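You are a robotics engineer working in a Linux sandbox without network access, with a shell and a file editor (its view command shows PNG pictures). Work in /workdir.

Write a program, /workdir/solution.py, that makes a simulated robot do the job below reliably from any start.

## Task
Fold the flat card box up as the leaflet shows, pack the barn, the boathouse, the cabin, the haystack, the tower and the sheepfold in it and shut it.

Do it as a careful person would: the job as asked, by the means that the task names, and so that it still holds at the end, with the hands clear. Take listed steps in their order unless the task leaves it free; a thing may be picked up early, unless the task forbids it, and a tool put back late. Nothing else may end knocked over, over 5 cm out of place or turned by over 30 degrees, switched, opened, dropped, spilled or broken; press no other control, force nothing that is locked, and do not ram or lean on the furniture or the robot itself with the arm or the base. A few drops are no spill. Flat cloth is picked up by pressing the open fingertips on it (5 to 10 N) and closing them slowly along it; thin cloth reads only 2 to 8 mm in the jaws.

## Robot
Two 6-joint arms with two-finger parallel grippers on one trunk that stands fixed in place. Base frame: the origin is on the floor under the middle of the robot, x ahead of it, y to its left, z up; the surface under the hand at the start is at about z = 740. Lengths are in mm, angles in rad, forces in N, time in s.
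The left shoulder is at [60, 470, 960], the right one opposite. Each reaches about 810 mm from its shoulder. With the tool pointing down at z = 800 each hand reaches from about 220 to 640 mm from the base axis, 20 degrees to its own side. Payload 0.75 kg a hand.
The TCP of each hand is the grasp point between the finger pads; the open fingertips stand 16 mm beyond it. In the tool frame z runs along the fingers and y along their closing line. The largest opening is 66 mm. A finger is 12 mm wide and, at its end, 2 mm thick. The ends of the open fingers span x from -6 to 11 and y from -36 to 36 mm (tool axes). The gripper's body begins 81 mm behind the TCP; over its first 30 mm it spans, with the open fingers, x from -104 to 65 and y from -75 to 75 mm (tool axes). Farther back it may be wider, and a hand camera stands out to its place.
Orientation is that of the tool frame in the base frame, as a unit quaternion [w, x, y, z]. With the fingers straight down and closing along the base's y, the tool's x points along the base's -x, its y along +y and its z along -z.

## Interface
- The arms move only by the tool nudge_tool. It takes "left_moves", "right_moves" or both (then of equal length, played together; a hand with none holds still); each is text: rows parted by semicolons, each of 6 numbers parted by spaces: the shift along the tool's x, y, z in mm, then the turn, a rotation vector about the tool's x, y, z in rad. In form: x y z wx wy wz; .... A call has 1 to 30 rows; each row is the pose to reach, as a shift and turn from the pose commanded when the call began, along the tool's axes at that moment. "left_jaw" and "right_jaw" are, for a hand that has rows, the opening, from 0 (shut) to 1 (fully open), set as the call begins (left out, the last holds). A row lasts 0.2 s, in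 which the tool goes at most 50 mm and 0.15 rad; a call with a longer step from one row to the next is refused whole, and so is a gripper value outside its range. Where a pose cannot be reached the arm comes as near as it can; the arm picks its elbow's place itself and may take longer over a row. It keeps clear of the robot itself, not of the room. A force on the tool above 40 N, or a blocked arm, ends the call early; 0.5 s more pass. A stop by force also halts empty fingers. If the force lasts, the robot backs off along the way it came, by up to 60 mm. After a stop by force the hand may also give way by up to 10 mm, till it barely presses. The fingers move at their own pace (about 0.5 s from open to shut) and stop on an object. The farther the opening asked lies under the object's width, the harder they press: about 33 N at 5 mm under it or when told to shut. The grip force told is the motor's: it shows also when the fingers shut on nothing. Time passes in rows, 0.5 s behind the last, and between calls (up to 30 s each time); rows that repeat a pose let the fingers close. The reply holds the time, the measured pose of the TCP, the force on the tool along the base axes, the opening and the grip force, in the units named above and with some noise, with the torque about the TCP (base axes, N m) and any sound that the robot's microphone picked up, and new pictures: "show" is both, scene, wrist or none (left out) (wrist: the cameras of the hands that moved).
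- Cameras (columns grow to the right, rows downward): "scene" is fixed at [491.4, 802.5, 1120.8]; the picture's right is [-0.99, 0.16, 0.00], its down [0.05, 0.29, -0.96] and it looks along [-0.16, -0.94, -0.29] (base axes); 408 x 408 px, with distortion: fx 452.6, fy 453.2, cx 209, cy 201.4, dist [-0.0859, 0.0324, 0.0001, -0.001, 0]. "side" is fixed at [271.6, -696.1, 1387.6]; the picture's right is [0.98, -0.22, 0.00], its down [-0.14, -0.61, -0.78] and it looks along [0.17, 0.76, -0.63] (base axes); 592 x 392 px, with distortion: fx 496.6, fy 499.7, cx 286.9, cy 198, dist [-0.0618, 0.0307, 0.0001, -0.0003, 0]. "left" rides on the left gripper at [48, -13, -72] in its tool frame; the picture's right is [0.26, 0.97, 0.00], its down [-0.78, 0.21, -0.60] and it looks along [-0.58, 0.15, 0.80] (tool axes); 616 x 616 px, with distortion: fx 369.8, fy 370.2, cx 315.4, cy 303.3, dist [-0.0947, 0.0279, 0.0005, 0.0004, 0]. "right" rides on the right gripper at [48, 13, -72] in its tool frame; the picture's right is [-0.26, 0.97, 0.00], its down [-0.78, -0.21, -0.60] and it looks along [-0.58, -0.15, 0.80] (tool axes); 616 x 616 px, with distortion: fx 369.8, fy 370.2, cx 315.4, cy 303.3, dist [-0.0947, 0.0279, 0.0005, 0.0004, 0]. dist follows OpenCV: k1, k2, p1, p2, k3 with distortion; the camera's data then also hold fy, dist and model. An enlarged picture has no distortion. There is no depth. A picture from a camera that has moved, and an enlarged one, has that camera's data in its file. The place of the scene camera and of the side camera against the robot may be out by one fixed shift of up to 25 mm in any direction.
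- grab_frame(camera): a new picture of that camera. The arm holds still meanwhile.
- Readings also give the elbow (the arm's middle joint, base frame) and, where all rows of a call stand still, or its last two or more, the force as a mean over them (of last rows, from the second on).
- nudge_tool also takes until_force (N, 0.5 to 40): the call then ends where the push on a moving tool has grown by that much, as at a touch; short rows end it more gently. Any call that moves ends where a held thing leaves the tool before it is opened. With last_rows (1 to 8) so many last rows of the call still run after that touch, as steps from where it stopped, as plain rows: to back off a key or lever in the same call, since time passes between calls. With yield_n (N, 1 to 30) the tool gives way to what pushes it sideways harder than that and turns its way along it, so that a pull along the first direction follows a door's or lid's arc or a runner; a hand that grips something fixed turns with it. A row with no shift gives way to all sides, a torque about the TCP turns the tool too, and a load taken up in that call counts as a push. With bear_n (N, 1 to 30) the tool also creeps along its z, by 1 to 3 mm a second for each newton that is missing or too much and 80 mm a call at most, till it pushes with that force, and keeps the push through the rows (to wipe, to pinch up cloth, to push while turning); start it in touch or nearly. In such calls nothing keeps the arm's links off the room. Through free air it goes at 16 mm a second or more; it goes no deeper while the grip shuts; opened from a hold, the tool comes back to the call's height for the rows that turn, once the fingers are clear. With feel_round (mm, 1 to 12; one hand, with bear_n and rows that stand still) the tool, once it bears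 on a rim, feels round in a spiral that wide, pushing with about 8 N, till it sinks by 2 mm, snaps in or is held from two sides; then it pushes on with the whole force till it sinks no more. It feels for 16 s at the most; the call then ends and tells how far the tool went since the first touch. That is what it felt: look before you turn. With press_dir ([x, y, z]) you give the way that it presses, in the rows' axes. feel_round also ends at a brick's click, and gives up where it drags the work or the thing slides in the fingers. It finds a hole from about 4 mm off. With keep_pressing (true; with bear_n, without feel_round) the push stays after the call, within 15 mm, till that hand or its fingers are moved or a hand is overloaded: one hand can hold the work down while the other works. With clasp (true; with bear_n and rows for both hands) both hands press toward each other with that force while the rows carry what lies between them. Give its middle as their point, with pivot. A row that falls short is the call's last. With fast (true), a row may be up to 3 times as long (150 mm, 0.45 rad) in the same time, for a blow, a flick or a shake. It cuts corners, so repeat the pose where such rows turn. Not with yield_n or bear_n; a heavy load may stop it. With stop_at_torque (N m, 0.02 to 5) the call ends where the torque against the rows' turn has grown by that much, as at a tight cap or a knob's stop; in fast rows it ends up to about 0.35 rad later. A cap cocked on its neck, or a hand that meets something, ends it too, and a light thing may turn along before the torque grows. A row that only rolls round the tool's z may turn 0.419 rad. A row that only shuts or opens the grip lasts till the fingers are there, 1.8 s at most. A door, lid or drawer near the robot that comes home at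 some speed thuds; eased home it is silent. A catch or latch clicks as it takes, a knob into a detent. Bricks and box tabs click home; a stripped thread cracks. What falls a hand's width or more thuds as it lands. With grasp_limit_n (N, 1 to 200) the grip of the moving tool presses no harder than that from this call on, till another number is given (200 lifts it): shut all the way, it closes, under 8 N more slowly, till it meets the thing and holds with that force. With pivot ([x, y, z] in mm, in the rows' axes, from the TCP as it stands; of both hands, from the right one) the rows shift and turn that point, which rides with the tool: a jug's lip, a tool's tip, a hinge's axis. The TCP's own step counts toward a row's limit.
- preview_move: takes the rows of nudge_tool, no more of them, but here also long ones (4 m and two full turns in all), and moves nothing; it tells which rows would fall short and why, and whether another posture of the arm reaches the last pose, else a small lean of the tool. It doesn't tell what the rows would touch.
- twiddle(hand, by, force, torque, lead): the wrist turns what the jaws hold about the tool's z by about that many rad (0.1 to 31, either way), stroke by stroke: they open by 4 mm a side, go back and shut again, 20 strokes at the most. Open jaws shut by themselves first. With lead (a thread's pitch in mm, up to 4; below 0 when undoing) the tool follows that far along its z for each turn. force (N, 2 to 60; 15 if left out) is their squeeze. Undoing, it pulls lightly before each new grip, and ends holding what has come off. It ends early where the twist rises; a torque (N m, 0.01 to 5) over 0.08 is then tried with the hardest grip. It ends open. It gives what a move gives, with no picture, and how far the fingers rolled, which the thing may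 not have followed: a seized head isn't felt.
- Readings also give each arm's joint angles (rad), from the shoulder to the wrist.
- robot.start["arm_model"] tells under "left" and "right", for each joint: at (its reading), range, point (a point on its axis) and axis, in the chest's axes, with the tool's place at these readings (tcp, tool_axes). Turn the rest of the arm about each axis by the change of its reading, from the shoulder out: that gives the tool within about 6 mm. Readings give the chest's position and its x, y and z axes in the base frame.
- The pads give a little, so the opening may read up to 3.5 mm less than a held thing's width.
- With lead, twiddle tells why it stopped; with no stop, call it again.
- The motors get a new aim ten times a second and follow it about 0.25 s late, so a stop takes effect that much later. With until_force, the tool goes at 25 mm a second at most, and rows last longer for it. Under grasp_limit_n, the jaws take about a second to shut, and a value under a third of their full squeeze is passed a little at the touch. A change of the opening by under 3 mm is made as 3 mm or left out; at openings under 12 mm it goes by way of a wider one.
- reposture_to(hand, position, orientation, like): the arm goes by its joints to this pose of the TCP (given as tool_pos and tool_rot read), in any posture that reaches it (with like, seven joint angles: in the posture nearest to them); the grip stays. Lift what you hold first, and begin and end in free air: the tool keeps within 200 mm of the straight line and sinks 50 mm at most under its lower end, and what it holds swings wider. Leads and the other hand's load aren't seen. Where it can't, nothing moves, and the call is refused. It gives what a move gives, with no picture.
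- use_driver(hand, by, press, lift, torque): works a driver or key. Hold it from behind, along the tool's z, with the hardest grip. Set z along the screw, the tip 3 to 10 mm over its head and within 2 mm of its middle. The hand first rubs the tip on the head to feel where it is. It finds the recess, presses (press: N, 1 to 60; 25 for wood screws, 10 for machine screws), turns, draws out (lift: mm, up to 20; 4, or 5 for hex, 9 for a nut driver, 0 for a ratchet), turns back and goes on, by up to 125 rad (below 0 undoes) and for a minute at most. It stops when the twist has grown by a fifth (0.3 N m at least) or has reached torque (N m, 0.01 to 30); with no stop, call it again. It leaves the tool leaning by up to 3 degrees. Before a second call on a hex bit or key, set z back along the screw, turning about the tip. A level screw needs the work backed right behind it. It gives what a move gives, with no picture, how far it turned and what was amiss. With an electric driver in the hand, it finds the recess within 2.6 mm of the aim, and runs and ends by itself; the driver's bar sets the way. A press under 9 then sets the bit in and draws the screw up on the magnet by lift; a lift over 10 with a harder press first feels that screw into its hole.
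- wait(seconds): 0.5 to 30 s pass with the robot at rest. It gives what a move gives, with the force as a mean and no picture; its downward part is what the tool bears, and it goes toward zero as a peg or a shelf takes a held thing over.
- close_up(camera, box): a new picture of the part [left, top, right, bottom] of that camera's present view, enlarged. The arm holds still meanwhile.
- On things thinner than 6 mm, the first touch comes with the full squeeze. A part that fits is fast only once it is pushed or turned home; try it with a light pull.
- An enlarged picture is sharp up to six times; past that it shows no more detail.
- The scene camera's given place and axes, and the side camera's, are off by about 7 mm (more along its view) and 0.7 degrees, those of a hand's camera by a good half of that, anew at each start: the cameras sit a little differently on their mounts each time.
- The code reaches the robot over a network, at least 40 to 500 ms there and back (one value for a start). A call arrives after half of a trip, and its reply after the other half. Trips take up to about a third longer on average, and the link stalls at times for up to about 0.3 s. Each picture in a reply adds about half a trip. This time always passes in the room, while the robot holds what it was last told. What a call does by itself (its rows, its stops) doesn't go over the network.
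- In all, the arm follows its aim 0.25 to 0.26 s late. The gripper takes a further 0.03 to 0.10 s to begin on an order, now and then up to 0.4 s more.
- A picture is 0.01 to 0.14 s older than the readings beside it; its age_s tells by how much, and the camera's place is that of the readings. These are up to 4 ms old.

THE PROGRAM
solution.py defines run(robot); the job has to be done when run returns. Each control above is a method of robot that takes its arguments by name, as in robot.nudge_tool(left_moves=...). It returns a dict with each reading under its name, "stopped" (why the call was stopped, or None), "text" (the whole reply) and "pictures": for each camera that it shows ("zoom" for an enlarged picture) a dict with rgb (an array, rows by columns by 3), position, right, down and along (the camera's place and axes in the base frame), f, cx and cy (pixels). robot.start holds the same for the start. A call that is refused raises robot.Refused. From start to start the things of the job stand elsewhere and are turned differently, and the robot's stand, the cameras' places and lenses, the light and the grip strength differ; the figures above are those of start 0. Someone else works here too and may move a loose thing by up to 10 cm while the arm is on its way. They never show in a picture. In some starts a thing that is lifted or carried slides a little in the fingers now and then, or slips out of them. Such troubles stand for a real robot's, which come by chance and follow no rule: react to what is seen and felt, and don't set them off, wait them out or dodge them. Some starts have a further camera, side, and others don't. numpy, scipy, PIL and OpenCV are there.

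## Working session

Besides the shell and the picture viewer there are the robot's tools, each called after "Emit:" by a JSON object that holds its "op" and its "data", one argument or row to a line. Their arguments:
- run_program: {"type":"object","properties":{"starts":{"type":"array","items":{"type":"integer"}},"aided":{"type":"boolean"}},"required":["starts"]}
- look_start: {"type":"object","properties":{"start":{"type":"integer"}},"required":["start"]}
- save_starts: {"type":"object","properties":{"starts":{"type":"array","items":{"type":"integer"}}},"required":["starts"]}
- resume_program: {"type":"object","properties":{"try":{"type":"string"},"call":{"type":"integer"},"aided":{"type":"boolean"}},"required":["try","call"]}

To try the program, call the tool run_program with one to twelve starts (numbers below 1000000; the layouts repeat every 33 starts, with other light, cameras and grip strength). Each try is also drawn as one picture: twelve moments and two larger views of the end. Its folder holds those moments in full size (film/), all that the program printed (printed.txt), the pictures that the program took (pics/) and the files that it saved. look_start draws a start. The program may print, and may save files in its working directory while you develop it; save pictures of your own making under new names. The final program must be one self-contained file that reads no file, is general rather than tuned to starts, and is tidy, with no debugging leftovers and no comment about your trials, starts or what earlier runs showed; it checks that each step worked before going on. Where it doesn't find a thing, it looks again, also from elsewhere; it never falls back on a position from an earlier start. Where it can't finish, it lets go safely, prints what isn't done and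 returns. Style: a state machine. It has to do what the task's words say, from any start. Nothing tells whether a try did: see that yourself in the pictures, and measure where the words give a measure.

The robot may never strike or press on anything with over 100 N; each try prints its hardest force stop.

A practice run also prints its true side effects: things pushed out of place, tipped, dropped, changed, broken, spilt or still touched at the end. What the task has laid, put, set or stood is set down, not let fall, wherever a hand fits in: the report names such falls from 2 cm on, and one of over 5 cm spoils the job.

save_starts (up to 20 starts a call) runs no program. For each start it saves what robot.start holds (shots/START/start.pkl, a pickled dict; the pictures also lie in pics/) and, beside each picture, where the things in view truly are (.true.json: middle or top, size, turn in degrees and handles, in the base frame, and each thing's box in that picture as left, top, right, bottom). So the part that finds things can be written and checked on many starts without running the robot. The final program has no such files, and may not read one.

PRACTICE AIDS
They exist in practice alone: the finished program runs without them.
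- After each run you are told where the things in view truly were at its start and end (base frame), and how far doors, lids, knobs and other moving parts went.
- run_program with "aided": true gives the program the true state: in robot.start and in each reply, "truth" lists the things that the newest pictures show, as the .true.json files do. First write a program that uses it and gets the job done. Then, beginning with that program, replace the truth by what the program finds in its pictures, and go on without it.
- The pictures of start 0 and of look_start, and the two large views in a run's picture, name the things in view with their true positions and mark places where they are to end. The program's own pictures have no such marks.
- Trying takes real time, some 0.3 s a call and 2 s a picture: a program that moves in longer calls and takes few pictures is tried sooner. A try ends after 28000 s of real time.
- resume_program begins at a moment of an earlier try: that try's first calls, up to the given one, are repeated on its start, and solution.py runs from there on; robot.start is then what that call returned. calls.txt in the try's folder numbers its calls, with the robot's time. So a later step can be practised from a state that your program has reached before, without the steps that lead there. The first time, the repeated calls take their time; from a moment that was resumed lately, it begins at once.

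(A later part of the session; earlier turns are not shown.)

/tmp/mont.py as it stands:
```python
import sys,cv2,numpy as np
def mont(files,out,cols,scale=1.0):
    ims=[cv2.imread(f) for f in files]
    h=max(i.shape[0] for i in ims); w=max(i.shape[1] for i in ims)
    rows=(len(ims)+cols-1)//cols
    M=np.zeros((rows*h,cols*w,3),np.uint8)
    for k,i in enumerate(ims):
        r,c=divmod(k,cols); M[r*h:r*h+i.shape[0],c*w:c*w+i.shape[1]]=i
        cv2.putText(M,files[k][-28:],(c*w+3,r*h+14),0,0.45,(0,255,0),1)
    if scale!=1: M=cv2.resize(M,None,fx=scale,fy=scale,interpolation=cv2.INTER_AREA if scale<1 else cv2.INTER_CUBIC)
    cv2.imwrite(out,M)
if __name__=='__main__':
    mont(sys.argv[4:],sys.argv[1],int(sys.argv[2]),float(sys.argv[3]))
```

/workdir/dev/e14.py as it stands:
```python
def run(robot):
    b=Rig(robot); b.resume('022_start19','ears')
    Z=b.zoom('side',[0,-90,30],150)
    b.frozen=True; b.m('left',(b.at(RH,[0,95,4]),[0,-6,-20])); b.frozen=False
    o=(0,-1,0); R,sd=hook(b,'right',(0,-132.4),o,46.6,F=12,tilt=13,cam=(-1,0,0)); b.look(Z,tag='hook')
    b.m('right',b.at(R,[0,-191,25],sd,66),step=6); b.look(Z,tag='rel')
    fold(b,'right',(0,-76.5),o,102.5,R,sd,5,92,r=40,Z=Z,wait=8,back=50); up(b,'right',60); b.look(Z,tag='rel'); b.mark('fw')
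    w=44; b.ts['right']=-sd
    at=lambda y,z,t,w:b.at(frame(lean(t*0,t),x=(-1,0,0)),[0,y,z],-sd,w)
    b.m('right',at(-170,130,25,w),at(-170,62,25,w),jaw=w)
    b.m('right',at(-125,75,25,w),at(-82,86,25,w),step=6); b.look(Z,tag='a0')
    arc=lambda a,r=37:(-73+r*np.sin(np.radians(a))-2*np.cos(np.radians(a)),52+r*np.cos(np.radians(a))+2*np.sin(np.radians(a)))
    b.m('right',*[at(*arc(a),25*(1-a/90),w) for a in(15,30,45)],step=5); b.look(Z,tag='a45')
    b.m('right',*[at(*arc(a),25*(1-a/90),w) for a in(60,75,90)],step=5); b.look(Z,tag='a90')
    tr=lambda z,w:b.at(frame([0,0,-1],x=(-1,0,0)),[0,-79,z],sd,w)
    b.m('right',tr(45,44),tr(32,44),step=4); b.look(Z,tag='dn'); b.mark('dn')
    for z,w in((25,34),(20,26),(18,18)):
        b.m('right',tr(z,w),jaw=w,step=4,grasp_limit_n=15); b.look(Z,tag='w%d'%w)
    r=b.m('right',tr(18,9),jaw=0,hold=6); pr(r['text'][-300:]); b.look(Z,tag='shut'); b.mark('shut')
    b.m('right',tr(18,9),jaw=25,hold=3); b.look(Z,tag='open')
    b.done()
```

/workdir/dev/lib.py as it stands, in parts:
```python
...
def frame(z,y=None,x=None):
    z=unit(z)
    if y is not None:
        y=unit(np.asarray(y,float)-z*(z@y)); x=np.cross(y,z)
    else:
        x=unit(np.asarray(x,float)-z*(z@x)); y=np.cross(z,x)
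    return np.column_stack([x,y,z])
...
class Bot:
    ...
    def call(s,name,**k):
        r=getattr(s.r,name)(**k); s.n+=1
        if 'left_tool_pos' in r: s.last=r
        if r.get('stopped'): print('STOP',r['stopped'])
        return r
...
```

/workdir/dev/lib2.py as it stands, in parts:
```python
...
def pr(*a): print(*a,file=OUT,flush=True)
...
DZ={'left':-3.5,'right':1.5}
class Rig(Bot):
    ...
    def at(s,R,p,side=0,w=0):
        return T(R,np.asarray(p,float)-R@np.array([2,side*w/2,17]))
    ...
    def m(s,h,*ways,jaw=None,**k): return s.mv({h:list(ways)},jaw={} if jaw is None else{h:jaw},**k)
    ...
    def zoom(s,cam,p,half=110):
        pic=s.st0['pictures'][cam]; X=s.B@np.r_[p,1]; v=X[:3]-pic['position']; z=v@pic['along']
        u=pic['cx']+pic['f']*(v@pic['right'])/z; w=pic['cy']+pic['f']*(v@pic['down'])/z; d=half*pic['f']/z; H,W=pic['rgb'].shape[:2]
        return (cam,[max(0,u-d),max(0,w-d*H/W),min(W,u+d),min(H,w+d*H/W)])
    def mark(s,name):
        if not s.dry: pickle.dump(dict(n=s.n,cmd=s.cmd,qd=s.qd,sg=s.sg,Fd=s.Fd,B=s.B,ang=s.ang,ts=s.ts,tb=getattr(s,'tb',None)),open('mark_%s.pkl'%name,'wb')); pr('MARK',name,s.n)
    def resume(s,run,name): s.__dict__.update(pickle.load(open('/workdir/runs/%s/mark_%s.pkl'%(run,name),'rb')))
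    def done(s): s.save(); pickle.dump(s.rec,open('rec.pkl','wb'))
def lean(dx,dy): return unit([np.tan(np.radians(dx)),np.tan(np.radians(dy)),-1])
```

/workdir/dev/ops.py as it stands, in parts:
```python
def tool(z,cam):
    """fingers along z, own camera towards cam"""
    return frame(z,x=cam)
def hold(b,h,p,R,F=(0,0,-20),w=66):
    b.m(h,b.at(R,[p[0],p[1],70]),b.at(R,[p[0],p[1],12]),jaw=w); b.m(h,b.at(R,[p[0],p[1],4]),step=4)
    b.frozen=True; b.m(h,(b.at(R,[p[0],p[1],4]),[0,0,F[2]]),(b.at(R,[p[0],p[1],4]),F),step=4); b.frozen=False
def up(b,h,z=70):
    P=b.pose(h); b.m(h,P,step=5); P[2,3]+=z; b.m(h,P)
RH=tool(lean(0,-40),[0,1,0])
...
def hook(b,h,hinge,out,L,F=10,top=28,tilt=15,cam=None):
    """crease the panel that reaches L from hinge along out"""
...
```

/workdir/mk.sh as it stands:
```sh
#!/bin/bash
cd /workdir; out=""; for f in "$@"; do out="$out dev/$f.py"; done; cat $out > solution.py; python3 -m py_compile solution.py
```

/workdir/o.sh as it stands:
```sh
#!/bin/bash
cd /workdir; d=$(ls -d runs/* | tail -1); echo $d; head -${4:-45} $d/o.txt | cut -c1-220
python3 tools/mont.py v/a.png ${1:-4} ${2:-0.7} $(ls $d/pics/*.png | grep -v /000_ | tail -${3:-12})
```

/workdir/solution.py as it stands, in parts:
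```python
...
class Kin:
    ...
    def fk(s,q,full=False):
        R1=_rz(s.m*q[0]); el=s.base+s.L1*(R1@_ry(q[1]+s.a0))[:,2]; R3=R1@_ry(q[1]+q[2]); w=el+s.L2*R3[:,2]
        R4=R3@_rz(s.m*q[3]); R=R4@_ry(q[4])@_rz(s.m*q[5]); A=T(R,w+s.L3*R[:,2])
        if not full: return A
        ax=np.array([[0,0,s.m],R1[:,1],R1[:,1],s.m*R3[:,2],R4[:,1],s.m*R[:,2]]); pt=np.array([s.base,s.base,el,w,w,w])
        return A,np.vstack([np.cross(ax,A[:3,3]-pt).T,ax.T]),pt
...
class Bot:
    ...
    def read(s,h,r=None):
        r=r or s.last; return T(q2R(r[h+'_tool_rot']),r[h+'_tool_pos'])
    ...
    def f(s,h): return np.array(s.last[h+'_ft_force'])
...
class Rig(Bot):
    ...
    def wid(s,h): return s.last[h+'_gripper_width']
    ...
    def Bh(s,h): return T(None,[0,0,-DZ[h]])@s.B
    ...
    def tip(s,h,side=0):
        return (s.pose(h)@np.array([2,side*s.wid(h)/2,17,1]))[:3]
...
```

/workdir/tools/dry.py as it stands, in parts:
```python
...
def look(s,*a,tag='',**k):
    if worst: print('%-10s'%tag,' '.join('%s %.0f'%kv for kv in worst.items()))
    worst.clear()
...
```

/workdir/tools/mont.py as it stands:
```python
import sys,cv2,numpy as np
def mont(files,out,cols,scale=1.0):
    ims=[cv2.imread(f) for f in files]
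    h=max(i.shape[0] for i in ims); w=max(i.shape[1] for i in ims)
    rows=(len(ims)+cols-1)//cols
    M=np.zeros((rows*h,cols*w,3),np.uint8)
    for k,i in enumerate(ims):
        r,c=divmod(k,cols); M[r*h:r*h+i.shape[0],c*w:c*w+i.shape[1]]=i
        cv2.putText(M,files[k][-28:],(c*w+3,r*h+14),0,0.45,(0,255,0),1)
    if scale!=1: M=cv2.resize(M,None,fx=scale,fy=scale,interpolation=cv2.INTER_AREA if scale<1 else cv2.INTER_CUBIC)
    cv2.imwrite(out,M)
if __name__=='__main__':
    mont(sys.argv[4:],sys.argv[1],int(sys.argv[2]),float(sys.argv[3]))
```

Emit:
{"op": "resume_program", "data": {
  "try": "022_start19",
  "call": 79,
  "aided": true
}}

```text
start 19: the program ran to its end; ended at 266 s after 36 calls; force stops 0; side effects: post box back is still touched; picture: runs/024_start19/film.png
truly, at the start (base frame, mm): flat card box middle [369.0, -51.0, 741.0], turned 2.0 degrees; barn middle [539.0, -30.0, 752.0], turned 32.0 degrees; flat card box inside top [369.0, -49.0, 743.0], turned 2.0 degrees; boathouse middle [575.0, 189.0, 752.0], turned -65.0 degrees; cabin middle [493.0, -312.0, 751.0], turned 58.0 degrees; haystack middle [578.0, 82.0, 752.0], turned -3.0 degrees; tower middle [577.0, -117.0, 751.0], turned 35.0 degrees; sheepfold middle [568.0, 28.0, 748.0], turned -149.0 degrees; flat card box wall top middle [373.0, -180.0, 741.0], turned to -0.0 degrees (shut 90.0, open 0.0); flat card box front wall middle [372.0, -152.0, 741.0], turned to -0.0 degrees (shut 90.0, open 0.0); flat card box inner wall middle [373.0, -208.0, 741.0], turned to 0.0 degrees (shut 90.0, open 0.0); flat card box right front ear middle [478.0, -150.0, 741.0], turned to -0.0 degrees (shut 90.0, open 0.0); flat card box left front ear middle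 [266.0, -156.0, 741.0], turned to -0.0 degrees (shut 90.0, open 0.0); flat card box lid middle [363.0, 146.0, 741.0], turned to 0.0 degrees (shut 90.0, open 0.0); flat card box left lid wing middle [267.0, 147.0, 741.0], turned to 0.0 degrees (shut 90.0, open 0.0); flat card box back wall middle [366.0, 50.0, 741.0], turned to -0.0 degrees (shut 90.0, open 0.0)
truly, at the end (base frame, mm): flat card box middle [340.0, -39.0, 741.0], turned 2.0 degrees; barn middle [553.0, -27.0, 752.0], turned 19.0 degrees; flat card box inside top [340.0, -37.0, 743.0], turned 2.0 degrees; boathouse middle [575.0, 189.0, 752.0], turned -65.0 degrees; cabin middle [493.0, -312.0, 751.0], turned 58.0 degrees; haystack middle [578.0, 82.0, 752.0], turned -3.0 degrees; tower middle [577.0, -117.0, 751.0], turned 35.0 degrees; sheepfold middle [568.0, 28.0, 748.0], turned -149.0 degrees; flat card box back wall middle [337.0, 62.0, 741.0], turned to -0.0 degrees (shut 90.0, open 0.0); flat card box front wall middle [344.0, -140.0, 742.0], turned to -0.0 degrees (shut 90.0, open 0.0); flat card box right front ear middle [401.0, -116.0, 771.0], turned to 77.6 degrees (shut 90.0, open 0.0); flat card box left front ear middle [287.0, -121.0, 769.0], turned to 76.4 degrees (shut 90.0, open 0.0); flat card box wall top middle [345.0, -168.0, 742.0], turned to 0.0 degrees (shut 90.0, open 0.0); flat card box inner wall middle [346.0, -195.0, 742.0], turned to -0.0 degrees (shut 90.0, open 0.0); flat card box right back ear middle [424.0, 65.0, 765.0], turned to -1.1 degrees (shut 90.0, open 0.0); flat card box left back ear middle [247.0, 58.0, 765.0], turned to -11.6 degrees (shut 90.0, open 0.0)
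truly, parts that move: flat card box wall top turns from 90 (shut) to 0 (open) degrees: -0 at the start, -0 to -0 on the way, 0 at the end; flat card box front wall turns from 90 (shut) to 0 (open) degrees: -0 at the start, -0 to -0 on the way, -0 at the end; flat card box inner wall turns from 90 (shut) to 0 (open) degrees: 0 at the start, 0 to 0 on the way, -0 at the end; flat card box right front ear turns from 90 (shut) to 0 (open) degrees: -0 at the start, -0 to 77.6 on the way, 77.6 at the end; flat card box left front ear turns from 90 (shut) to 0 (open) degrees: -0 at the start, -0 to 76.4 on the way, 76.4 at the end; flat card box lid turns from 90 (shut) to 0 (open) degrees: 0 at the start, 0 to 0.1 on the way, 0.1 at the end; flat card box left lid wing turns from 90 (shut) to 0 (open) degrees: 0 at the start, 0 to 0 on the way, 0 at the end; flat card box back wall turns from 90 (shut) to 0 (open) degrees: -0 at the start, -0 to -0 on the way, -0 at the end
```

```bash
cd /workdir; ./o.sh 4 0.55 12
```

```text
runs/024_start19
hook LBE=-12 LFE=76 RBE=-1 RFE=78 | box 340 -37 2.0  |L 1 95 5 f -2 8 23 |R -5 -156 24 f 0 -0 -2
rel LBE=-12 RBE=-1 RFE=78 | box 340 -37 2.0  |L 1 95 5 f -1 8 23 |R -1 -190 23 f 3 3 -1
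push92 w8 LBE=-12 LFE=76 LS=83 RBE=-1 RFE=78 | box 340 -38 1.9  |L 1 95 5 f -0 6 22 |R -2 -70 43 f -1 -2 1
rel LBE=-12 LFE=76 LS=83 RBE=-1 RFE=78 RS=79 | box 341 -38 1.9  |L 1 95 5 f 0 6 22 |R -2 -137 119 f 0 -1 -2
MARK fw 96
a0 LBE=-12 LFE=76 RBE=-1 RFE=78 | box 341 -39 2.0  |L 1 95 5 f 0 5 22 |R -1 -82 86 f -4 -3 1
a45 LBE=-12 LFE=76 RBE=-1 RFE=78 | box 341 -39 2.0  |L 1 95 5 f -0 5 22 |R -0 -50 79 f -2 -4 1
a90 LBE=-12 LFE=76 RBE=-1 RFE=78 | box 341 -39 2.0  |L 1 95 5 f -0 4 22 |R -1 -37 53 f -2 -4 1
dn LBE=-12 LFE=76 RBE=-1 RFE=78 | box 341 -39 2.0  |L 1 95 5 f -0 5 23 |R 0 -35 32 f 1 -0 1
MARK dn 105
w34 LBE=-12 LFE=76 RBE=-1 RFE=78 | box 341 -39 2.0  |L 1 95 5 f 1 5 22 |R 0 -45 26 f 1 0 2
w26 LBE=-12 LFE=76 RBE=-1 RFE=78 | box 341 -39 1.9  |L 1 95 5 f 0 5 22 |R 1 -53 20 f 0 0 1
w18 LBE=-12 LFE=76 RBE=-1 RFE=78 | box 340 -39 2.0  |L 1 95 5 f -0 4 22 |R 2 -61 17 f 2 4 -2
pper_force: 12.9
right_joint angles: [0.935, 0.646, 0.0, 1.623, -0.086, 0.855, 0.911]
right_elbow: [195.1, -285.9, 1164.0]
right joints allow a turn about the tool's z of: [2.094, -3.84]
chest position: [-0.3, -0.0, 960.1]
chest axes: [[1.0, 0.0, 0.0002], [0.0, 1.0, -0.0001], [-0.0002, 0.0001, 1.0]]
shut LBE=-12 LFE=76 RBE=-1 RFE=78 | box 340 -39 2.0  |L 1 95 5 f 1 6 22 |R 1 -75 16 f 2 3 -2
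MARK shut 113
open LBE=-12 LFE=76 RBE=-1 RFE=78 | box 340 -39 2.0  |L 1 95 5 f 0 5 22 |R 1 -63 17 f 1 1 -2
```

View /workdir/v/a.png

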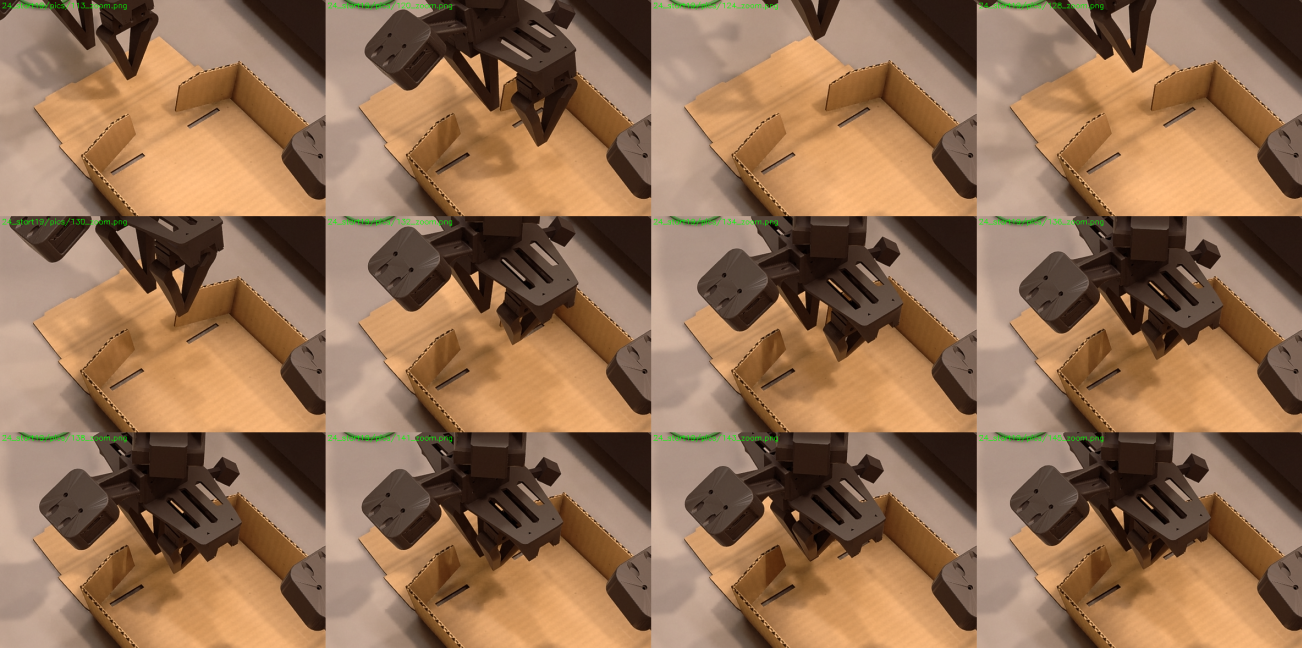

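```bash
cd /workdir; cat > tools/rec.py <<'E'
import sys,pickle,os,glob
import numpy as np
src=open('/workdir/solution.py').read(); os.chdir('/tmp'); G={}; exec(src,G); Rig=G['Rig']
class Fake: start=pickle.load(open('/workdir/shots/19/start.pkl','rb'))
d=sys.argv[1]; h=sys.argv[2]; sd=int(sys.argv[3]); b=Rig(Fake()); 
if len(sys.argv)>6: b.B=pickle.load(open(sys.argv[6],'rb'))['B']
for i,(cmd,qd,last) in list(enumerate(pickle.load(open('/workdir/runs/%s/rec.pkl'%d,'rb'))))[int(sys.argv[4]):int(sys.argv[5])]:
    b.last=last; w=b.wid(h); des=(G['inv'](b.Bh(h))@b.kin[h].fk(qd[h])@np.array([2,sd*w/2,17,1]))[:3]
    print(i,'want',des,'tip',b.tip(h,sd),'f',b.f(h),'cmd-read',(cmd[h]-b.read(h))[:3,3])
E
python3 tools/rec.py 024_start19 right -1 0 7 /workdir/runs/022_start19/mark_ears.pkl; python3 tools/rec.py 022_start19 right 1 8 14 /workdir/runs/022_start19/mark_ears.pkl
```

```text
0 want [  -0.2 -162.5   90. ] tip [  -1.6 -162.4   88.3] f [ 2.2  3.4 -0.8] cmd-read [ 2.3 -0.5  7.7]
1 want [  -0. -185.    8.] tip [   1.1 -183.2    9.9] f [1.  0.4 1.1] cmd-read [-4.7 -3.7 -8.4]
2 want [   0. -184.    0.] tip [   0.1 -183.2    1. ] f [-2.5 -2.1  2.1] cmd-read [ 0.1  0.9 -4.7]
3 want [  -0.  -178.5   -0. ] tip [   0.4 -177.8    1.1] f [ -4.2 -21.6   6.8] cmd-read [-3.6 16.7  0.8]
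4 want [  -0.  -173.1   21.7] tip [  -4.1 -156.9   24.2] f [ 0.2 -0.2 -1.9] cmd-read [ 3.   4.2 10.2]
5 want [   0.4 -191.4   25. ] tip [  -0.3 -190.9   23.4] f [ 3.3  2.8 -1.3] cmd-read [ 2.2 -0.5  7. ]
6 want [   0.4 -185.8    2.5] tip [   1.  -184.9    4.1] f [-2.1 -1.5  1.3] cmd-read [-0.2  1.  -5.1]
8 want [ 35.6 -98.3 223.9] tip [ 36.1 -98.5 224.4] f [ 0.  -0.3 -0.5] cmd-read [-0.5  0.2 -0.5]
9 want [-15.9 -51.3  22.8] tip [-14.4 -53.1  23.4] f [-0.8  0.9  2. ] cmd-read [-2.3 -2.9 -7.5]
10 want [-14.9 -51.2  14.8] tip [-13.8 -53.8  15.7] f [-2.6 -4.5  4.2] cmd-read [-0.1  2.4 -5.3]
11 want [ -9.3 -50.9  14.9] tip [ -7.  -52.4  15.7] f [-20.4 -10.1  10.7] cmd-read [18.2 -0.6  0.9]
12 want [ -3.8 -50.6  37.6] tip [  2.2 -57.4  32.3] f [-11.9  -3.5  -2.6] cmd-read [16.9  5.7 21.7]
13 want [ -8.1 -53.4  17.3] tip [ -6.4 -55.1  18. ] f [-1.9 -3.3  0.6] cmd-read [-0.1  2.2 -4.6]
```

```bash
cd /workdir; cat >> dev/ops.py <<'E'
def touch(b,h,at,p,sd,deep=5):
    """press the tip on the surface at p (z of p = expected); corrects DZ; leaves friction frozen"""
    p=np.array(p,float); z=np.array([0,0,1.]); b.m(h,at(p+3*z),step=4); b.m(h,at(p+1*z),step=2); b.frozen=True
    for i in range(3):
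        b.m(h,at(p-deep*z),step=3,hold=1); e=b.tip(h,sd)[2]-p[2]; DZ[h]-=e; pr('touch %.1f'%e,b.f(h))
        if e>2.5-deep: break
def hook2(b,h,hinge,out,L,F=12,tops=(28,),tilt=13,cam=None,N=6,Z=None,step=3):
    out=np.array(out,float); z=np.array([0,0,1.]); hinge=np.array([hinge[0],hinge[1],0.]); t=np.radians(tilt)
    R=frame(-out*np.sin(t)-z*np.cos(t),x=cam); side=int(np.sign(R[:,1]@out)); b.ts[h]=side; at=lambda p:b.at(R,p,side,66)
    b.m(h,at(hinge+out*(L+10)+max(b.tip(h,side)[2],15)*z),at(hinge+out*(L+6)+10*z),jaw=66); touch(b,h,at,hinge+out*(L+5),side)
    b.m(h,(at(hinge+out*(L-.5)),-F*out-N*z),step=3); b.frozen=False; a0=0
    if Z: b.look(*Z,tag='edge')
    for top in tops:
        w=[]
        for a in np.radians(np.linspace(a0,top,int((top-a0)/4.7)+2)[1:]):
            u=out*np.cos(a)+z*np.sin(a); n=z*np.cos(a)-out*np.sin(a); w.append((at(hinge+(L-.5)*u),-F*u+min(3,a*12)*n))
        b.m(h,*w,step=step); a0=top
        if Z: b.look(*Z,tag='a%d'%top)
    return R,side
E
cat > dev/e15.py <<'E'
def run(robot):
    b=Rig(robot); b.resume('022_start19','ears')
    Z=b.zoom('side',[0,-150,10],70)
    b.frozen=True; b.m('left',(b.at(RH,[0,95,4]),[0,-6,-20])); b.frozen=False
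    o=(0,-1,0); R,sd=hook2(b,'right',(0,-132.4),o,46.6,tops=(2,7,14,21,28,35),cam=(-1,0,0),Z=[Z,('right',[150,225,270,345])])
    b.m('right',b.at(R,[0,-191,25],sd,66),step=6); b.look(Z,tag='rel')
    b.done()
E
./mk.sh lib model lib2 ops e15; python3 tools/dry.py | tail -1
```

```text
rel        hands 162 plate 102 table 85 reach 225 q5 73 q5lo 32 q46 152
```

Emit:
{"op": "resume_program", "data": {
  "try": "022_start19",
  "call": 79,
  "aided": true
}}

```text
start 19: the program ran to its end; ended at 225 s after 28 calls; force stops 0; side effects: post box back is still touched; picture: runs/025_start19/film.png
truly, at the start (base frame, mm): flat card box middle [369.0, -51.0, 741.0], turned 2.0 degrees; barn middle [539.0, -30.0, 752.0], turned 32.0 degrees; flat card box inside top [369.0, -49.0, 743.0], turned 2.0 degrees; boathouse middle [575.0, 189.0, 752.0], turned -65.0 degrees; cabin middle [493.0, -312.0, 751.0], turned 58.0 degrees; haystack middle [578.0, 82.0, 752.0], turned -3.0 degrees; tower middle [577.0, -117.0, 751.0], turned 35.0 degrees; sheepfold middle [568.0, 28.0, 748.0], turned -149.0 degrees; flat card box wall top middle [373.0, -180.0, 741.0], turned to -0.0 degrees (shut 90.0, open 0.0); flat card box front wall middle [372.0, -152.0, 741.0], turned to -0.0 degrees (shut 90.0, open 0.0); flat card box inner wall middle [373.0, -208.0, 741.0], turned to 0.0 degrees (shut 90.0, open 0.0); flat card box right front ear middle [478.0, -150.0, 741.0], turned to -0.0 degrees (shut 90.0, open 0.0); flat card box left front ear middle [266.0, -156.0, 741.0], turned to -0.0 degrees (shut 90.0, open 0.0); flat card box lid middle [363.0, 146.0, 741.0], turned to 0.0 degrees (shut 90.0, open 0.0); flat card box left lid wing middle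 [267.0, 147.0, 741.0], turned to 0.0 degrees (shut 90.0, open 0.0); flat card box back wall middle [366.0, 50.0, 741.0], turned to -0.0 degrees (shut 90.0, open 0.0)
truly, at the end (base frame, mm): flat card box middle [340.0, -37.0, 742.0], turned 2.0 degrees; barn middle [553.0, -27.0, 752.0], turned 19.0 degrees; flat card box inside top [340.0, -35.0, 743.0], turned 2.0 degrees; boathouse middle [575.0, 189.0, 752.0], turned -65.0 degrees; cabin middle [493.0, -312.0, 751.0], turned 58.0 degrees; haystack middle [578.0, 82.0, 752.0], turned -3.0 degrees; tower middle [577.0, -117.0, 751.0], turned 35.0 degrees; sheepfold middle [568.0, 28.0, 748.0], turned -149.0 degrees; flat card box back wall middle [337.0, 64.0, 741.0], turned to 0.0 degrees (shut 90.0, open 0.0); flat card box inner wall middle [346.0, -194.0, 742.0], turned to -0.5 degrees (shut 90.0, open 0.0); flat card box wall top middle [345.0, -166.0, 742.0], turned to -0.7 degrees (shut 90.0, open 0.0); flat card box front wall middle [344.0, -138.0, 742.0], turned to 0.5 degrees (shut 90.0, open 0.0); flat card box right back ear middle [424.0, 67.0, 765.0], turned to -1.1 degrees (shut 90.0, open 0.0); flat card box left back ear middle [247.0, 60.0, 765.0], turned to -11.6 degrees (shut 90.0, open 0.0); flat card box lid middle [334.0, 160.0, 742.0], turned to 0.1 degrees (shut 90.0, open 0.0); flat card box right front ear middle [401.0, -114.0, 771.0], turned to 77.5 degrees (shut 90.0, open 0.0)
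truly, parts that move: flat card box wall top turns from 90 (shut) to 0 (open) degrees: -0 at the start, -0.7 to 14 on the way, -0.7 at the end; flat card box front wall turns from 90 (shut) to 0 (open) degrees: -0 at the start, -0 to 1 on the way, 0.5 at the end; flat card box inner wall turns from 90 (shut) to 0 (open) degrees: 0 at the start, -0.5 to 14.4 on the way, -0.5 at the end; flat card box right front ear turns from 90 (shut) to 0 (open) degrees: -0 at the start, -0 to 77.6 on the way, 77.5 at the end; flat card box left front ear turns from 90 (shut) to 0 (open) degrees: -0 at the start, -0 to 76.4 on the way, 76.3 at the end; flat card box lid turns from 90 (shut) to 0 (open) degrees: 0 at the start, 0 to 0.1 on the way, 0.1 at the end; flat card box left lid wing turns from 90 (shut) to 0 (open) degrees: 0 at the start, 0 to 0 on the way, 0 at the end; flat card box back wall turns from 90 (shut) to 0 (open) degrees: -0 at the start, -0 to 2.5 on the way, 0 at the end
```

```bash
cd /workdir; ./o.sh 6 0.4 15
```

```text
runs/025_start19
touch 0.0 [-4.6 -7.5 16.1]
edge LBE=-12 LFE=76 RBE=-1 RFE=78 | box 340 -37 2.0  |L 1 95 5 f -2 11 25 |R 1 -177 0 f -1 -18 11
a2 LBE=-12 LFE=76 RBE=-1 RFE=78 | box 340 -37 1.9  |L 1 95 5 f -3 12 26 |R 1 -177 1 f 2 -15 -3
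a7 LBE=-12 LFE=76 RBE=-1 RFE=78 | box 340 -37 1.9 t1 |L 1 95 5 f -4 12 27 |R 1 -178 2 f 4 -13 -3
a14 BW=2 LBE=-12 LFE=76 RBE=-1 RFE=78 | box 340 -37 1.9 t2 |L 1 95 5 f -3 12 26 |R 1 -178 8 f 2 -16 -3
a21 BW=2 FW=1 LBE=-12 LFE=76 RBE=-1 RFE=78 | box 340 -37 2.0 t2 |L 1 95 5 f -4 13 28 |R 1 -178 12 f 4 -17 -2
a28 IW=11 LBE=-12 LFE=76 RBE=-1 RFE=78 WT=11 | box 340 -37 1.9  |L 1 95 5 f -3 11 27 |R 1 -175 19 f 2 -16 1
a35 IW=14 LBE=-12 LFE=76 RBE=-1 RFE=78 WT=14 | box 340 -37 1.9  |L 1 95 5 f -2 12 27 |R 1 -173 24 f 2 -15 0
rel LBE=-12 RBE=-1 RFE=78 WT=-1 | box 340 -37 2.0  |L 1 95 5 f -1 9 23 |R -1 -190 23 f 2 3 -2
```

View /workdir/v/a.png

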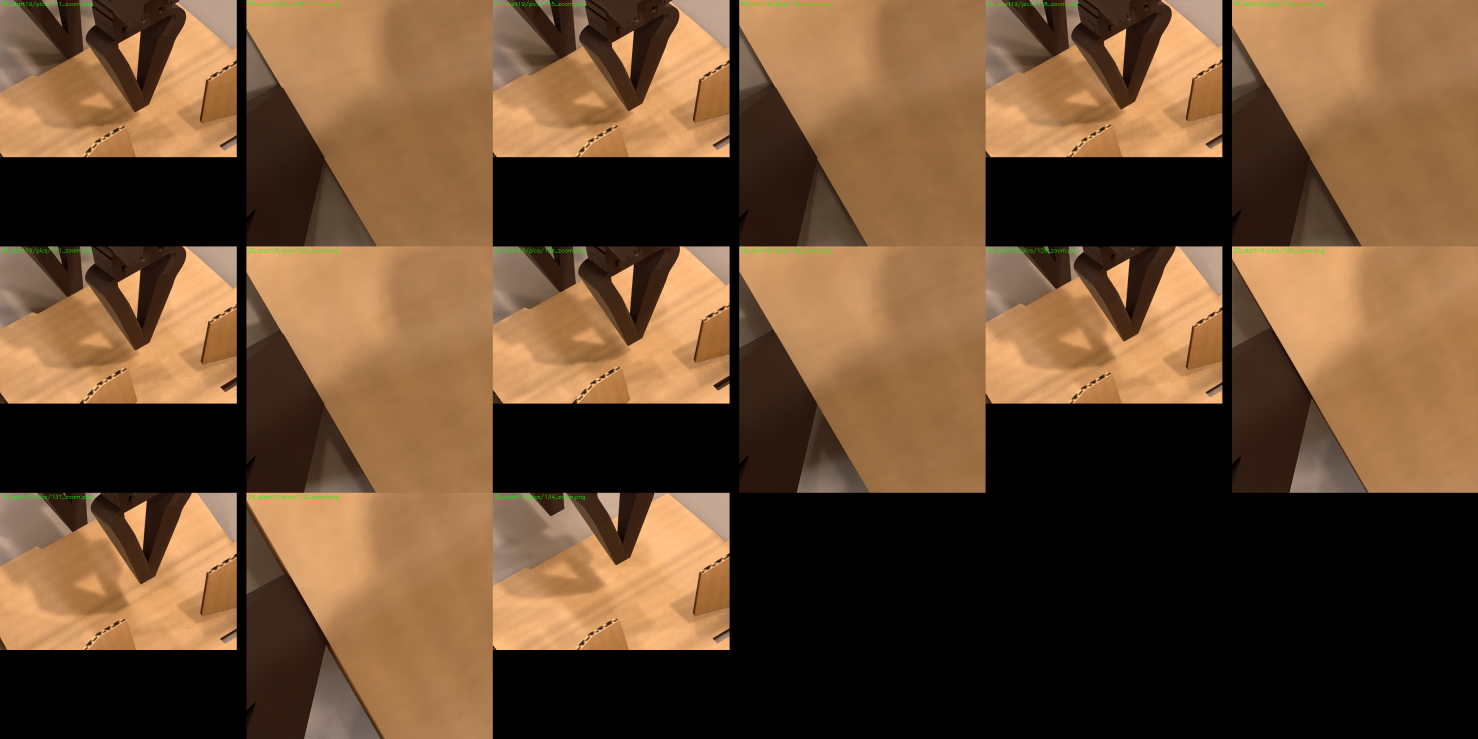

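```bash
cd /workdir; python3 - <<'E'
s=open('dev/e14.py').read()
s=s.replace("b.frozen=True; b.m('left',(b.at(RH,[0,95,4]),[0,-6,-20])); b.frozen=False","up(b,'left',15); hold(b,'left',(0,66),RH,(0,-6,-20))")
s=s.replace("hook(b,'right',(0,-132.4),o,46.6,F=12,tilt=13,cam=(-1,0,0))","hook2(b,'right',(0,-129),o,50,tops=(52,),cam=(-1,0,0)); b.call('wait',seconds=3)")
s=s.replace("[0,-191,25]","[0,-185,42]")
open('dev/e14.py','w').write(s)
E
./mk.sh lib model lib2 ops e14; python3 tools/dry.py | sort -k3 -n | head -4
```

```text
push92 w8  hands 36 plate 101 table 62 reach 158 q5 64 q5lo 29 q46 136
a90        hands 23 plate 102 table 120 reach 131 q5 50 q5lo 45 q46 124
dn         hands 24 plate 99 table 98 reach 131 q5 50 q5lo 52 q46 124
rel        hands 40 plate 101 table 101 reach 161 q5 56 q5lo 40 q46 137
```

Emit:
{"op": "resume_program", "data": {
  "try": "022_start19",
  "call": 79,
  "aided": true
}}

```text
start 19: the program ran to its end; ended at 284 s after 43 calls; force stops 1, the hardest at 42 N; side effects: post box is still touched; picture: runs/026_start19/film.png
truly, at the start (base frame, mm): flat card box middle [369.0, -51.0, 741.0], turned 2.0 degrees; barn middle [539.0, -30.0, 752.0], turned 32.0 degrees; flat card box inside top [369.0, -49.0, 743.0], turned 2.0 degrees; boathouse middle [575.0, 189.0, 752.0], turned -65.0 degrees; cabin middle [493.0, -312.0, 751.0], turned 58.0 degrees; haystack middle [578.0, 82.0, 752.0], turned -3.0 degrees; tower middle [577.0, -117.0, 751.0], turned 35.0 degrees; sheepfold middle [568.0, 28.0, 748.0], turned -149.0 degrees; flat card box wall top middle [373.0, -180.0, 741.0], turned to -0.0 degrees (shut 90.0, open 0.0); flat card box front wall middle [372.0, -152.0, 741.0], turned to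 -0.0 degrees (shut 90.0, open 0.0); flat card box inner wall middle [373.0, -208.0, 741.0], turned to 0.0 degrees (shut 90.0, open 0.0); flat card box right front ear middle [478.0, -150.0, 741.0], turned to -0.0 degrees (shut 90.0, open 0.0); flat card box left front ear middle [266.0, -156.0, 741.0], turned to -0.0 degrees (shut 90.0, open 0.0); flat card box lid middle [363.0, 146.0, 741.0], turned to 0.0 degrees (shut 90.0, open 0.0); flat card box left lid wing middle [267.0, 147.0, 741.0], turned to 0.0 degrees (shut 90.0, open 0.0); flat card box back wall middle [366.0, 50.0, 741.0], turned to -0.0 degrees (shut 90.0, open 0.0)
truly, at the end (base frame, mm): flat card box middle [340.0, -38.0, 741.0], turned 2.0 degrees; barn middle [553.0, -27.0, 752.0], turned 19.0 degrees; flat card box inside top [340.0, -36.0, 743.0], turned 2.0 degrees; boathouse middle [575.0, 189.0, 752.0], turned -65.0 degrees; cabin middle [493.0, -312.0, 751.0], turned 58.0 degrees; haystack middle [578.0, 82.0, 752.0], turned -3.0 degrees; tower middle [577.0, -117.0, 751.0], turned 35.0 degrees; sheepfold middle [568.0, 28.0, 748.0], turned -149.0 degrees; flat card box front wall middle [344.0, -137.0, 751.0], turned to 23.0 degrees (shut 90.0, open 0.0); flat card box back wall middle [336.0, 63.0, 742.0], turned to 0.0 degrees (shut 90.0, open 0.0); flat card box wall top middle [345.0, -163.0, 762.0], turned to 0.2 degrees (shut 90.0, open 0.0); flat card box inner wall middle [345.0, -165.0, 788.0], turned to 69.3 degrees (shut 90.0, open 0.0); flat card box right front ear middle [400.0, -115.0, 770.0], turned to 77.6 degrees (shut 90.0, open 0.0); flat card box left front ear middle [289.0, -120.0, 768.0], turned to 76.4 degrees (shut 90.0, open 0.0); flat card box right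 back ear middle [421.0, 66.0, 766.0], turned to -1.1 degrees (shut 90.0, open 0.0); flat card box left back ear middle [248.0, 58.0, 766.0], turned to -11.6 degrees (shut 90.0, open 0.0)
truly, parts that move: flat card box wall top turns from 90 (shut) to 0 (open) degrees: -0 at the start, -0 to 13.4 on the way, 0.2 at the end; flat card box front wall turns from 90 (shut) to 0 (open) degrees: -0 at the start, -0 to 45.8 on the way, 23 at the end; flat card box inner wall turns from 90 (shut) to 0 (open) degrees: 0 at the start, 0 to 118.5 on the way, 69.3 at the end; flat card box right front ear turns from 90 (shut) to 0 (open) degrees: -0 at the start, -0 to 121.7 on the way, 77.6 at the end; flat card box left front ear turns from 90 (shut) to 0 (open) degrees: -0 at the start, -0 to 119.4 on the way, 76.4 at the end; flat card box lid turns from 90 (shut) to 0 (open) degrees: 0 at the start, 0 to 0.1 on the way, -0 at the end; flat card box left lid wing turns from 90 (shut) to 0 (open) degrees: 0 at the start, 0 to 0 on the way, 0 at the end; flat card box back wall turns from 90 (shut) to 0 (open) degrees: -0 at the start, -0 to -0 on the way, 0 at the end
STOP stopped in row 2 (right hand): the force on the tool passed its limit at 42 N (the readings are from after the stop); the commanded pose is now the measured one
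```

```bash
cd /workdir; ./o.sh 4 0.55 12
```

```text
runs/026_start19
touch 0.1 [-6.7 -8.9 16.3]
hook IW=51 LBE=-12 LFE=76 RBE=-1 RFE=78 WT=9 | box 340 -38 2.0  |L 1 65 5 f 0 6 24 |R 0 -155 43 f 1 -10 7
rel IW=25 LBE=-12 LFE=76 RBE=-1 RFE=78 | box 340 -38 2.0  |L 1 65 5 f 0 4 22 |R 0 -184 41 f 3 3 -2
push92 w8 FW=46 IW=112 LBE=-12 LFE=119 RBE=-1 RFE=122 WT=12 | box 340 -38 2.4  |L 1 65 5 f 1 6 23 |R 1 -76 50 f -6 -12 15
rel IW=66 LBE=-12 LS=86 RBE=-1 RS=82 WT=1 | box 340 -38 2.2  |L 1 65 5 f 1 4 21 |R 0 -137 120 f -0 0 -3
MARK fw 103
a0 FW=24 IW=70 LBE=-12 LFE=76 RBE=-1 RFE=78 WT=1 | box 340 -39 2.3  |L 1 65 5 f 2 3 21 |R -1 -83 86 f -2 -2 0
a45 FW=34 IW=91 LBE=-12 LFE=77 RBE=-1 RFE=78 WT=4 | box 340 -39 2.2  |L 1 65 5 f 1 3 21 |R 0 -51 79 f -3 -4 0
a90 FW=33 IW=111 LBE=-12 LFE=76 RBE=-1 RFE=78 WT=7 | box 340 -39 2.2  |L 1 65 5 f 2 3 20 |R 1 -38 56 f -4 -5 4
dn FW=38 IW=118 LBE=-12 LFE=92 RBE=-1 RFE=95 WT=8 | box 340 -39 2.2  |L 1 65 5 f 4 -1 17 |R 1 -30 51 f -8 -5 34
MARK dn 112
w34 FW=38 IW=118 LBE=-12 LFE=94 RBE=-1 RFE=96 WT=8 | box 340 -39 2.2  |L 1 64 5 f -2 2 4 |R 1 -33 51 f -3 -4 8
w26 FW=23 IW=69 LBE=-12 LFE=76 RBE=-1 RFE=78 | box 340 -38 2.3  |L 1 64 5 f -1 1 2 |R 0 -52 20 f 0 -0 2
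w18 FW=23 IW=69 LBE=-12 LFE=76 RBE=-1 RFE=78 | box 340 -38 2.3  |L 1 64 5 f -0 0 1 |R -0 -60 17 f 3 4 -2
t_joint angles: [0.935, 0.646, 0.0, 1.621, -0.079, 0.857, 0.901]
right_elbow: [195.0, -286.1, 1164.0]
right joints allow a turn about the tool's z of: [2.094, -3.84]
chest position: [0.0, 0.0, 959.9]
chest axes: [[1.0, 0.0, 0.0], [0.0, 1.0, 0.0], [0.0, 0.0, 1.0]]
stops so far: 1, the hardest at 42 N
shut FW=23 IW=69 LBE=-12 LFE=76 RBE=-1 RFE=78 | box 340 -38 2.3  |L 1 64 5 f 1 0 -0 |R 0 -74 17 f 3 4 -2
MARK shut 120
open FW=23 IW=69 LBE=-12 LFE=76 RBE=-1 RFE=78 | box 340 -38 2.3  |L 1 64 5 f 1 0 1 |R 1 -62 17 f 3 4 -2
```

View /workdir/v/a.png

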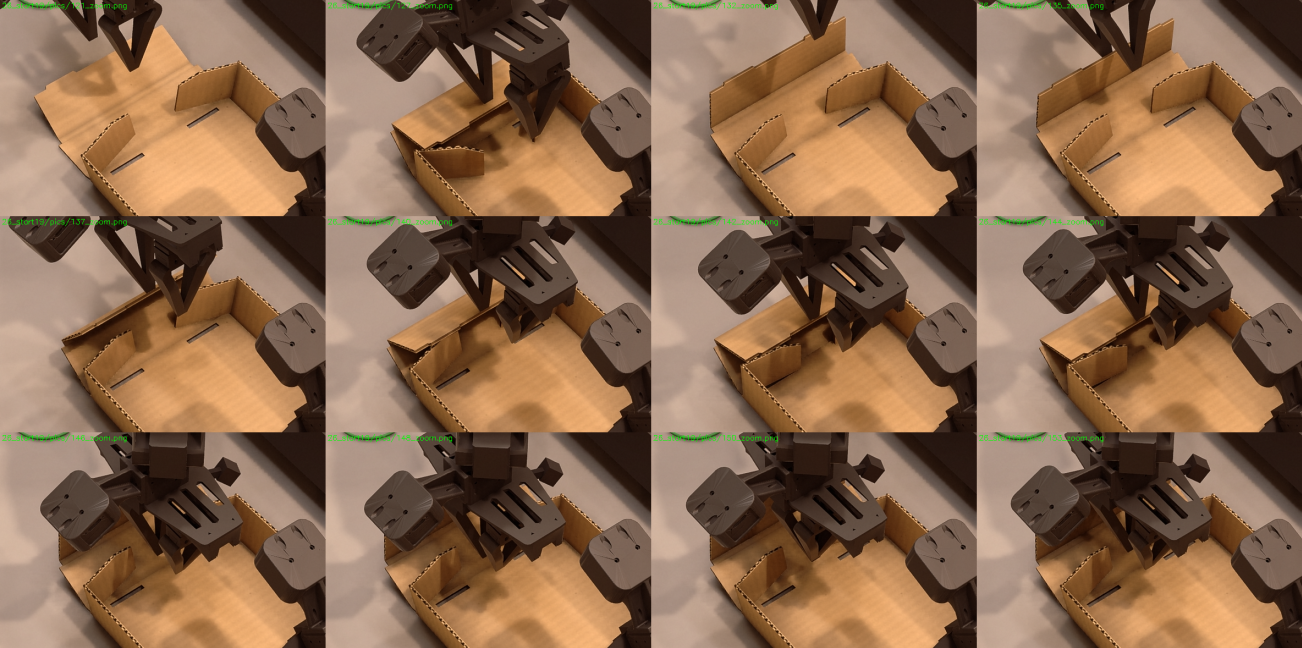

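```bash
cd /workdir; cat > dev/e16.py <<'E'
def run(robot):
    b=Rig(robot); b.resume('022_start19','ears')
    Z=b.zoom('side',[0,-90,30],150)
    up(b,'left',15); hold(b,'left',(0,72),tool(lean(0,-45),[0,1,0]),(0,-6,-20))
    o=(0,-1,0); R,sd=hook2(b,'right',(0,-129),o,50,tops=(45,),cam=(-1,0,0)); b.call('wait',seconds=2); b.look(Z,tag='hook')
    t=lambda y,z:b.at(R,[0,y,z],sd,66)
    b.m('right',t(-185,38),t(-189,10),t(-184,2),step=6); b.look(Z,tag='rel')
    b.m('right',t(-175,4),t(-171,20),t(-163,38),step=5); b.look(Z,tag='p1')
    b.m('right',t(-150,52),step=5); b.look(Z,tag='p1')
    b.m('right',t(-132,63),step=5); b.look(Z,tag='p1')
    b.m('right',t(-112,68),step=5); b.call('wait',seconds=2); b.look(Z,tag='p1')
    b.m('right',t(-160,60),t(-150,8),step=8); b.look(Z,tag='rel'); b.mark('p1')
    b.m('right',t(-133,8),t(-126,20),t(-115,32),step=5); b.look(Z,tag='p2')
    b.m('right',t(-100,38),step=5); b.look(Z,tag='p2')
    b.m('right',t(-88,40),t(-75,40),step=5); b.call('wait',seconds=8); b.look(Z,tag='p2')
    b.m('right',t(-100,38),t(-130,30),step=8); up(b,'right',85); b.look(Z,tag='rel'); b.mark('fw')
    b.done()
E
./mk.sh lib model lib2 ops e16; python3 tools/dry.py | sort -k3 -n | head -2
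```

```text
p2         hands 55 plate 101 table 99 reach 157 q5 64 q5lo 39 q46 136
rel        hands 61 plate 101 table 90 reach 162 q5 57 q5lo 35 q46 137
```

Emit:
{"op": "resume_program", "data": {
  "try": "022_start19",
  "call": 79,
  "aided": true
}}

```text
start 19: the program ran to its end; ended at 269 s after 37 calls; force stops 0; side effects: post box is still touched; picture: runs/027_start19/film.png
truly, at the start (base frame, mm): flat card box middle [369.0, -51.0, 741.0], turned 2.0 degrees; barn middle [539.0, -30.0, 752.0], turned 32.0 degrees; flat card box inside top [369.0, -49.0, 743.0], turned 2.0 degrees; boathouse middle [575.0, 189.0, 752.0], turned -65.0 degrees; cabin middle [493.0, -312.0, 751.0], turned 58.0 degrees; haystack middle [578.0, 82.0, 752.0], turned -3.0 degrees; tower middle [577.0, -117.0, 751.0], turned 35.0 degrees; sheepfold middle [568.0, 28.0, 748.0], turned -149.0 degrees; flat card box wall top middle [373.0, -180.0, 741.0], turned to -0.0 degrees (shut 90.0, open 0.0); flat card box front wall middle [372.0, -152.0, 741.0], turned to -0.0 degrees (shut 90.0, open 0.0); flat card box inner wall middle [373.0, -208.0, 741.0], turned to 0.0 degrees (shut 90.0, open 0.0); flat card box right front ear middle [478.0, -150.0, 741.0], turned to -0.0 degrees (shut 90.0, open 0.0); flat card box left front ear middle [266.0, -156.0, 741.0], turned to -0.0 degrees (shut 90.0, open 0.0); flat card box lid middle [363.0, 146.0, 741.0], turned to 0.0 degrees (shut 90.0, open 0.0); flat card box left lid wing middle [267.0, 147.0, 741.0], turned to 0.0 degrees (shut 90.0, open 0.0); flat card box back wall middle [366.0, 50.0, 741.0], turned to -0.0 degrees (shut 90.0, open 0.0)
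truly, at the end (base frame, mm): flat card box middle [339.0, -26.0, 741.0], turned 1.0 degrees; barn middle [553.0, -27.0, 752.0], turned 19.0 degrees; flat card box inside top [339.0, -25.0, 743.0], turned 1.0 degrees; boathouse middle [575.0, 189.0, 752.0], turned -65.0 degrees; cabin middle [493.0, -312.0, 751.0], turned 58.0 degrees; haystack middle [578.0, 82.0, 752.0], turned -3.0 degrees; tower middle [577.0, -117.0, 751.0], turned 35.0 degrees; sheepfold middle [568.0, 28.0, 748.0], turned -149.0 degrees; flat card box back wall middle [337.0, 75.0, 741.0], turned to 0.0 degrees (shut 90.0, open 0.0); flat card box left back ear middle [247.0, 72.0, 765.0], turned to -11.6 degrees (shut 90.0, open 0.0); flat card box left side middle [254.0, -28.0, 766.0], turned to 83.3 degrees (shut 90.0, open 0.0); flat card box right back ear middle [423.0, 76.0, 765.0], turned to -1.1 degrees (shut 90.0, open 0.0); flat card box right side middle [425.0, -25.0, 766.0], turned to 78.9 degrees (shut 90.0, open 0.0); flat card box left front ear middle [284.0, -108.0, 769.0], turned to 76.3 degrees (shut 90.0, open 0.0); flat card box right front ear middle [399.0, -105.0, 771.0], turned to 77.4 degrees (shut 90.0, open 0.0); flat card box front wall middle [341.0, -128.0, 742.0], turned to 0.3 degrees (shut 90.0, open 0.0)
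truly, parts that move: flat card box wall top turns from 90 (shut) to 0 (open) degrees: -0 at the start, -0.3 to 11.9 on the way, -0.3 at the end; flat card box front wall turns from 90 (shut) to 0 (open) degrees: -0 at the start, -0 to 6.9 on the way, 0.3 at the end; flat card box inner wall turns from 90 (shut) to 0 (open) degrees: 0 at the start, -0.1 to 11.2 on the way, -0.1 at the end; flat card box right front ear turns from 90 (shut) to 0 (open) degrees: -0 at the start, -0 to 77.6 on the way, 77.4 at the end; flat card box left front ear turns from 90 (shut) to 0 (open) degrees: -0 at the start, -0 to 76.4 on the way, 76.3 at the end; flat card box lid turns from 90 (shut) to 0 (open) degrees: 0 at the start, 0 to 0.1 on the way, 0 at the end; flat card box left lid wing turns from 90 (shut) to 0 (open) degrees: 0 at the start, 0 to 0 on the way, 0 at the end; flat card box back wall turns from 90 (shut) to 0 (open) degrees: -0 at the start, -0 to -0 on the way, 0 at the end
```

```bash
cd /workdir; ./o.sh 4 0.5 12
```

```text
runs/027_start19
touch 0.3 [-8.  -8.6 16.6]
hook FW=7 IW=11 LBE=-12 LFE=76 LS=83 RFE=78 WT=12 | box 339 -27 1.1  |L -6 55 5 f -0 0 18 |R -0 -171 32 f 0 -9 -0
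rel LBE=-12 LFE=76 LS=83 RFE=78 | box 339 -26 1.2  |L -6 55 5 f -0 -1 19 |R -0 -184 2 f -2 -3 1
p1 LBE=-12 LFE=76 LS=83 RFE=78 | box 339 -26 1.2  |L -7 55 5 f 1 0 20 |R -1 -164 36 f -0 -0 -3
p1 LBE=-12 LFE=76 LS=83 RFE=78 | box 339 -26 1.2  |L -7 55 5 f 0 0 19 |R -1 -152 51 f -0 -0 -3
p1 LBE=-12 LFE=76 LS=83 RFE=77 | box 339 -26 1.2  |L -7 55 5 f -0 0 19 |R 0 -133 63 f -2 -3 -0
p1 LBE=-12 LFE=76 LS=83 RBE=-1 RFE=77 | box 339 -26 1.1  |L -7 55 5 f 0 0 20 |R 0 -113 69 f -2 -2 1
rel LBE=-12 LFE=76 LS=83 RFE=77 | box 339 -26 1.2  |L -7 54 5 f -0 1 20 |R 0 -150 9 f -2 -3 1
MARK p1 105
p2 LBE=-12 LFE=76 LS=83 RFE=77 | box 339 -26 1.2  |L -7 54 5 f 1 0 20 |R 0 -116 30 f -1 -1 -3
p2 LBE=-12 LFE=76 LS=83 RFE=77 | box 339 -26 1.2  |L -7 54 5 f -0 0 19 |R -0 -101 38 f -3 -3 0
p2 LBE=-12 LFE=76 LS=83 RBE=-1 RFE=77 | box 339 -26 1.1  |L -7 54 5 f -0 -0 19 |R 1 -75 40 f -1 -2 0
rel LBE=-12 LFE=76 LS=83 RBE=-1 RFE=77 RS=79 | box 339 -26 1.1  |L -7 54 5 f -1 1 19 |R -2 -132 111 f 0 -1 -2
MARK fw 116
```

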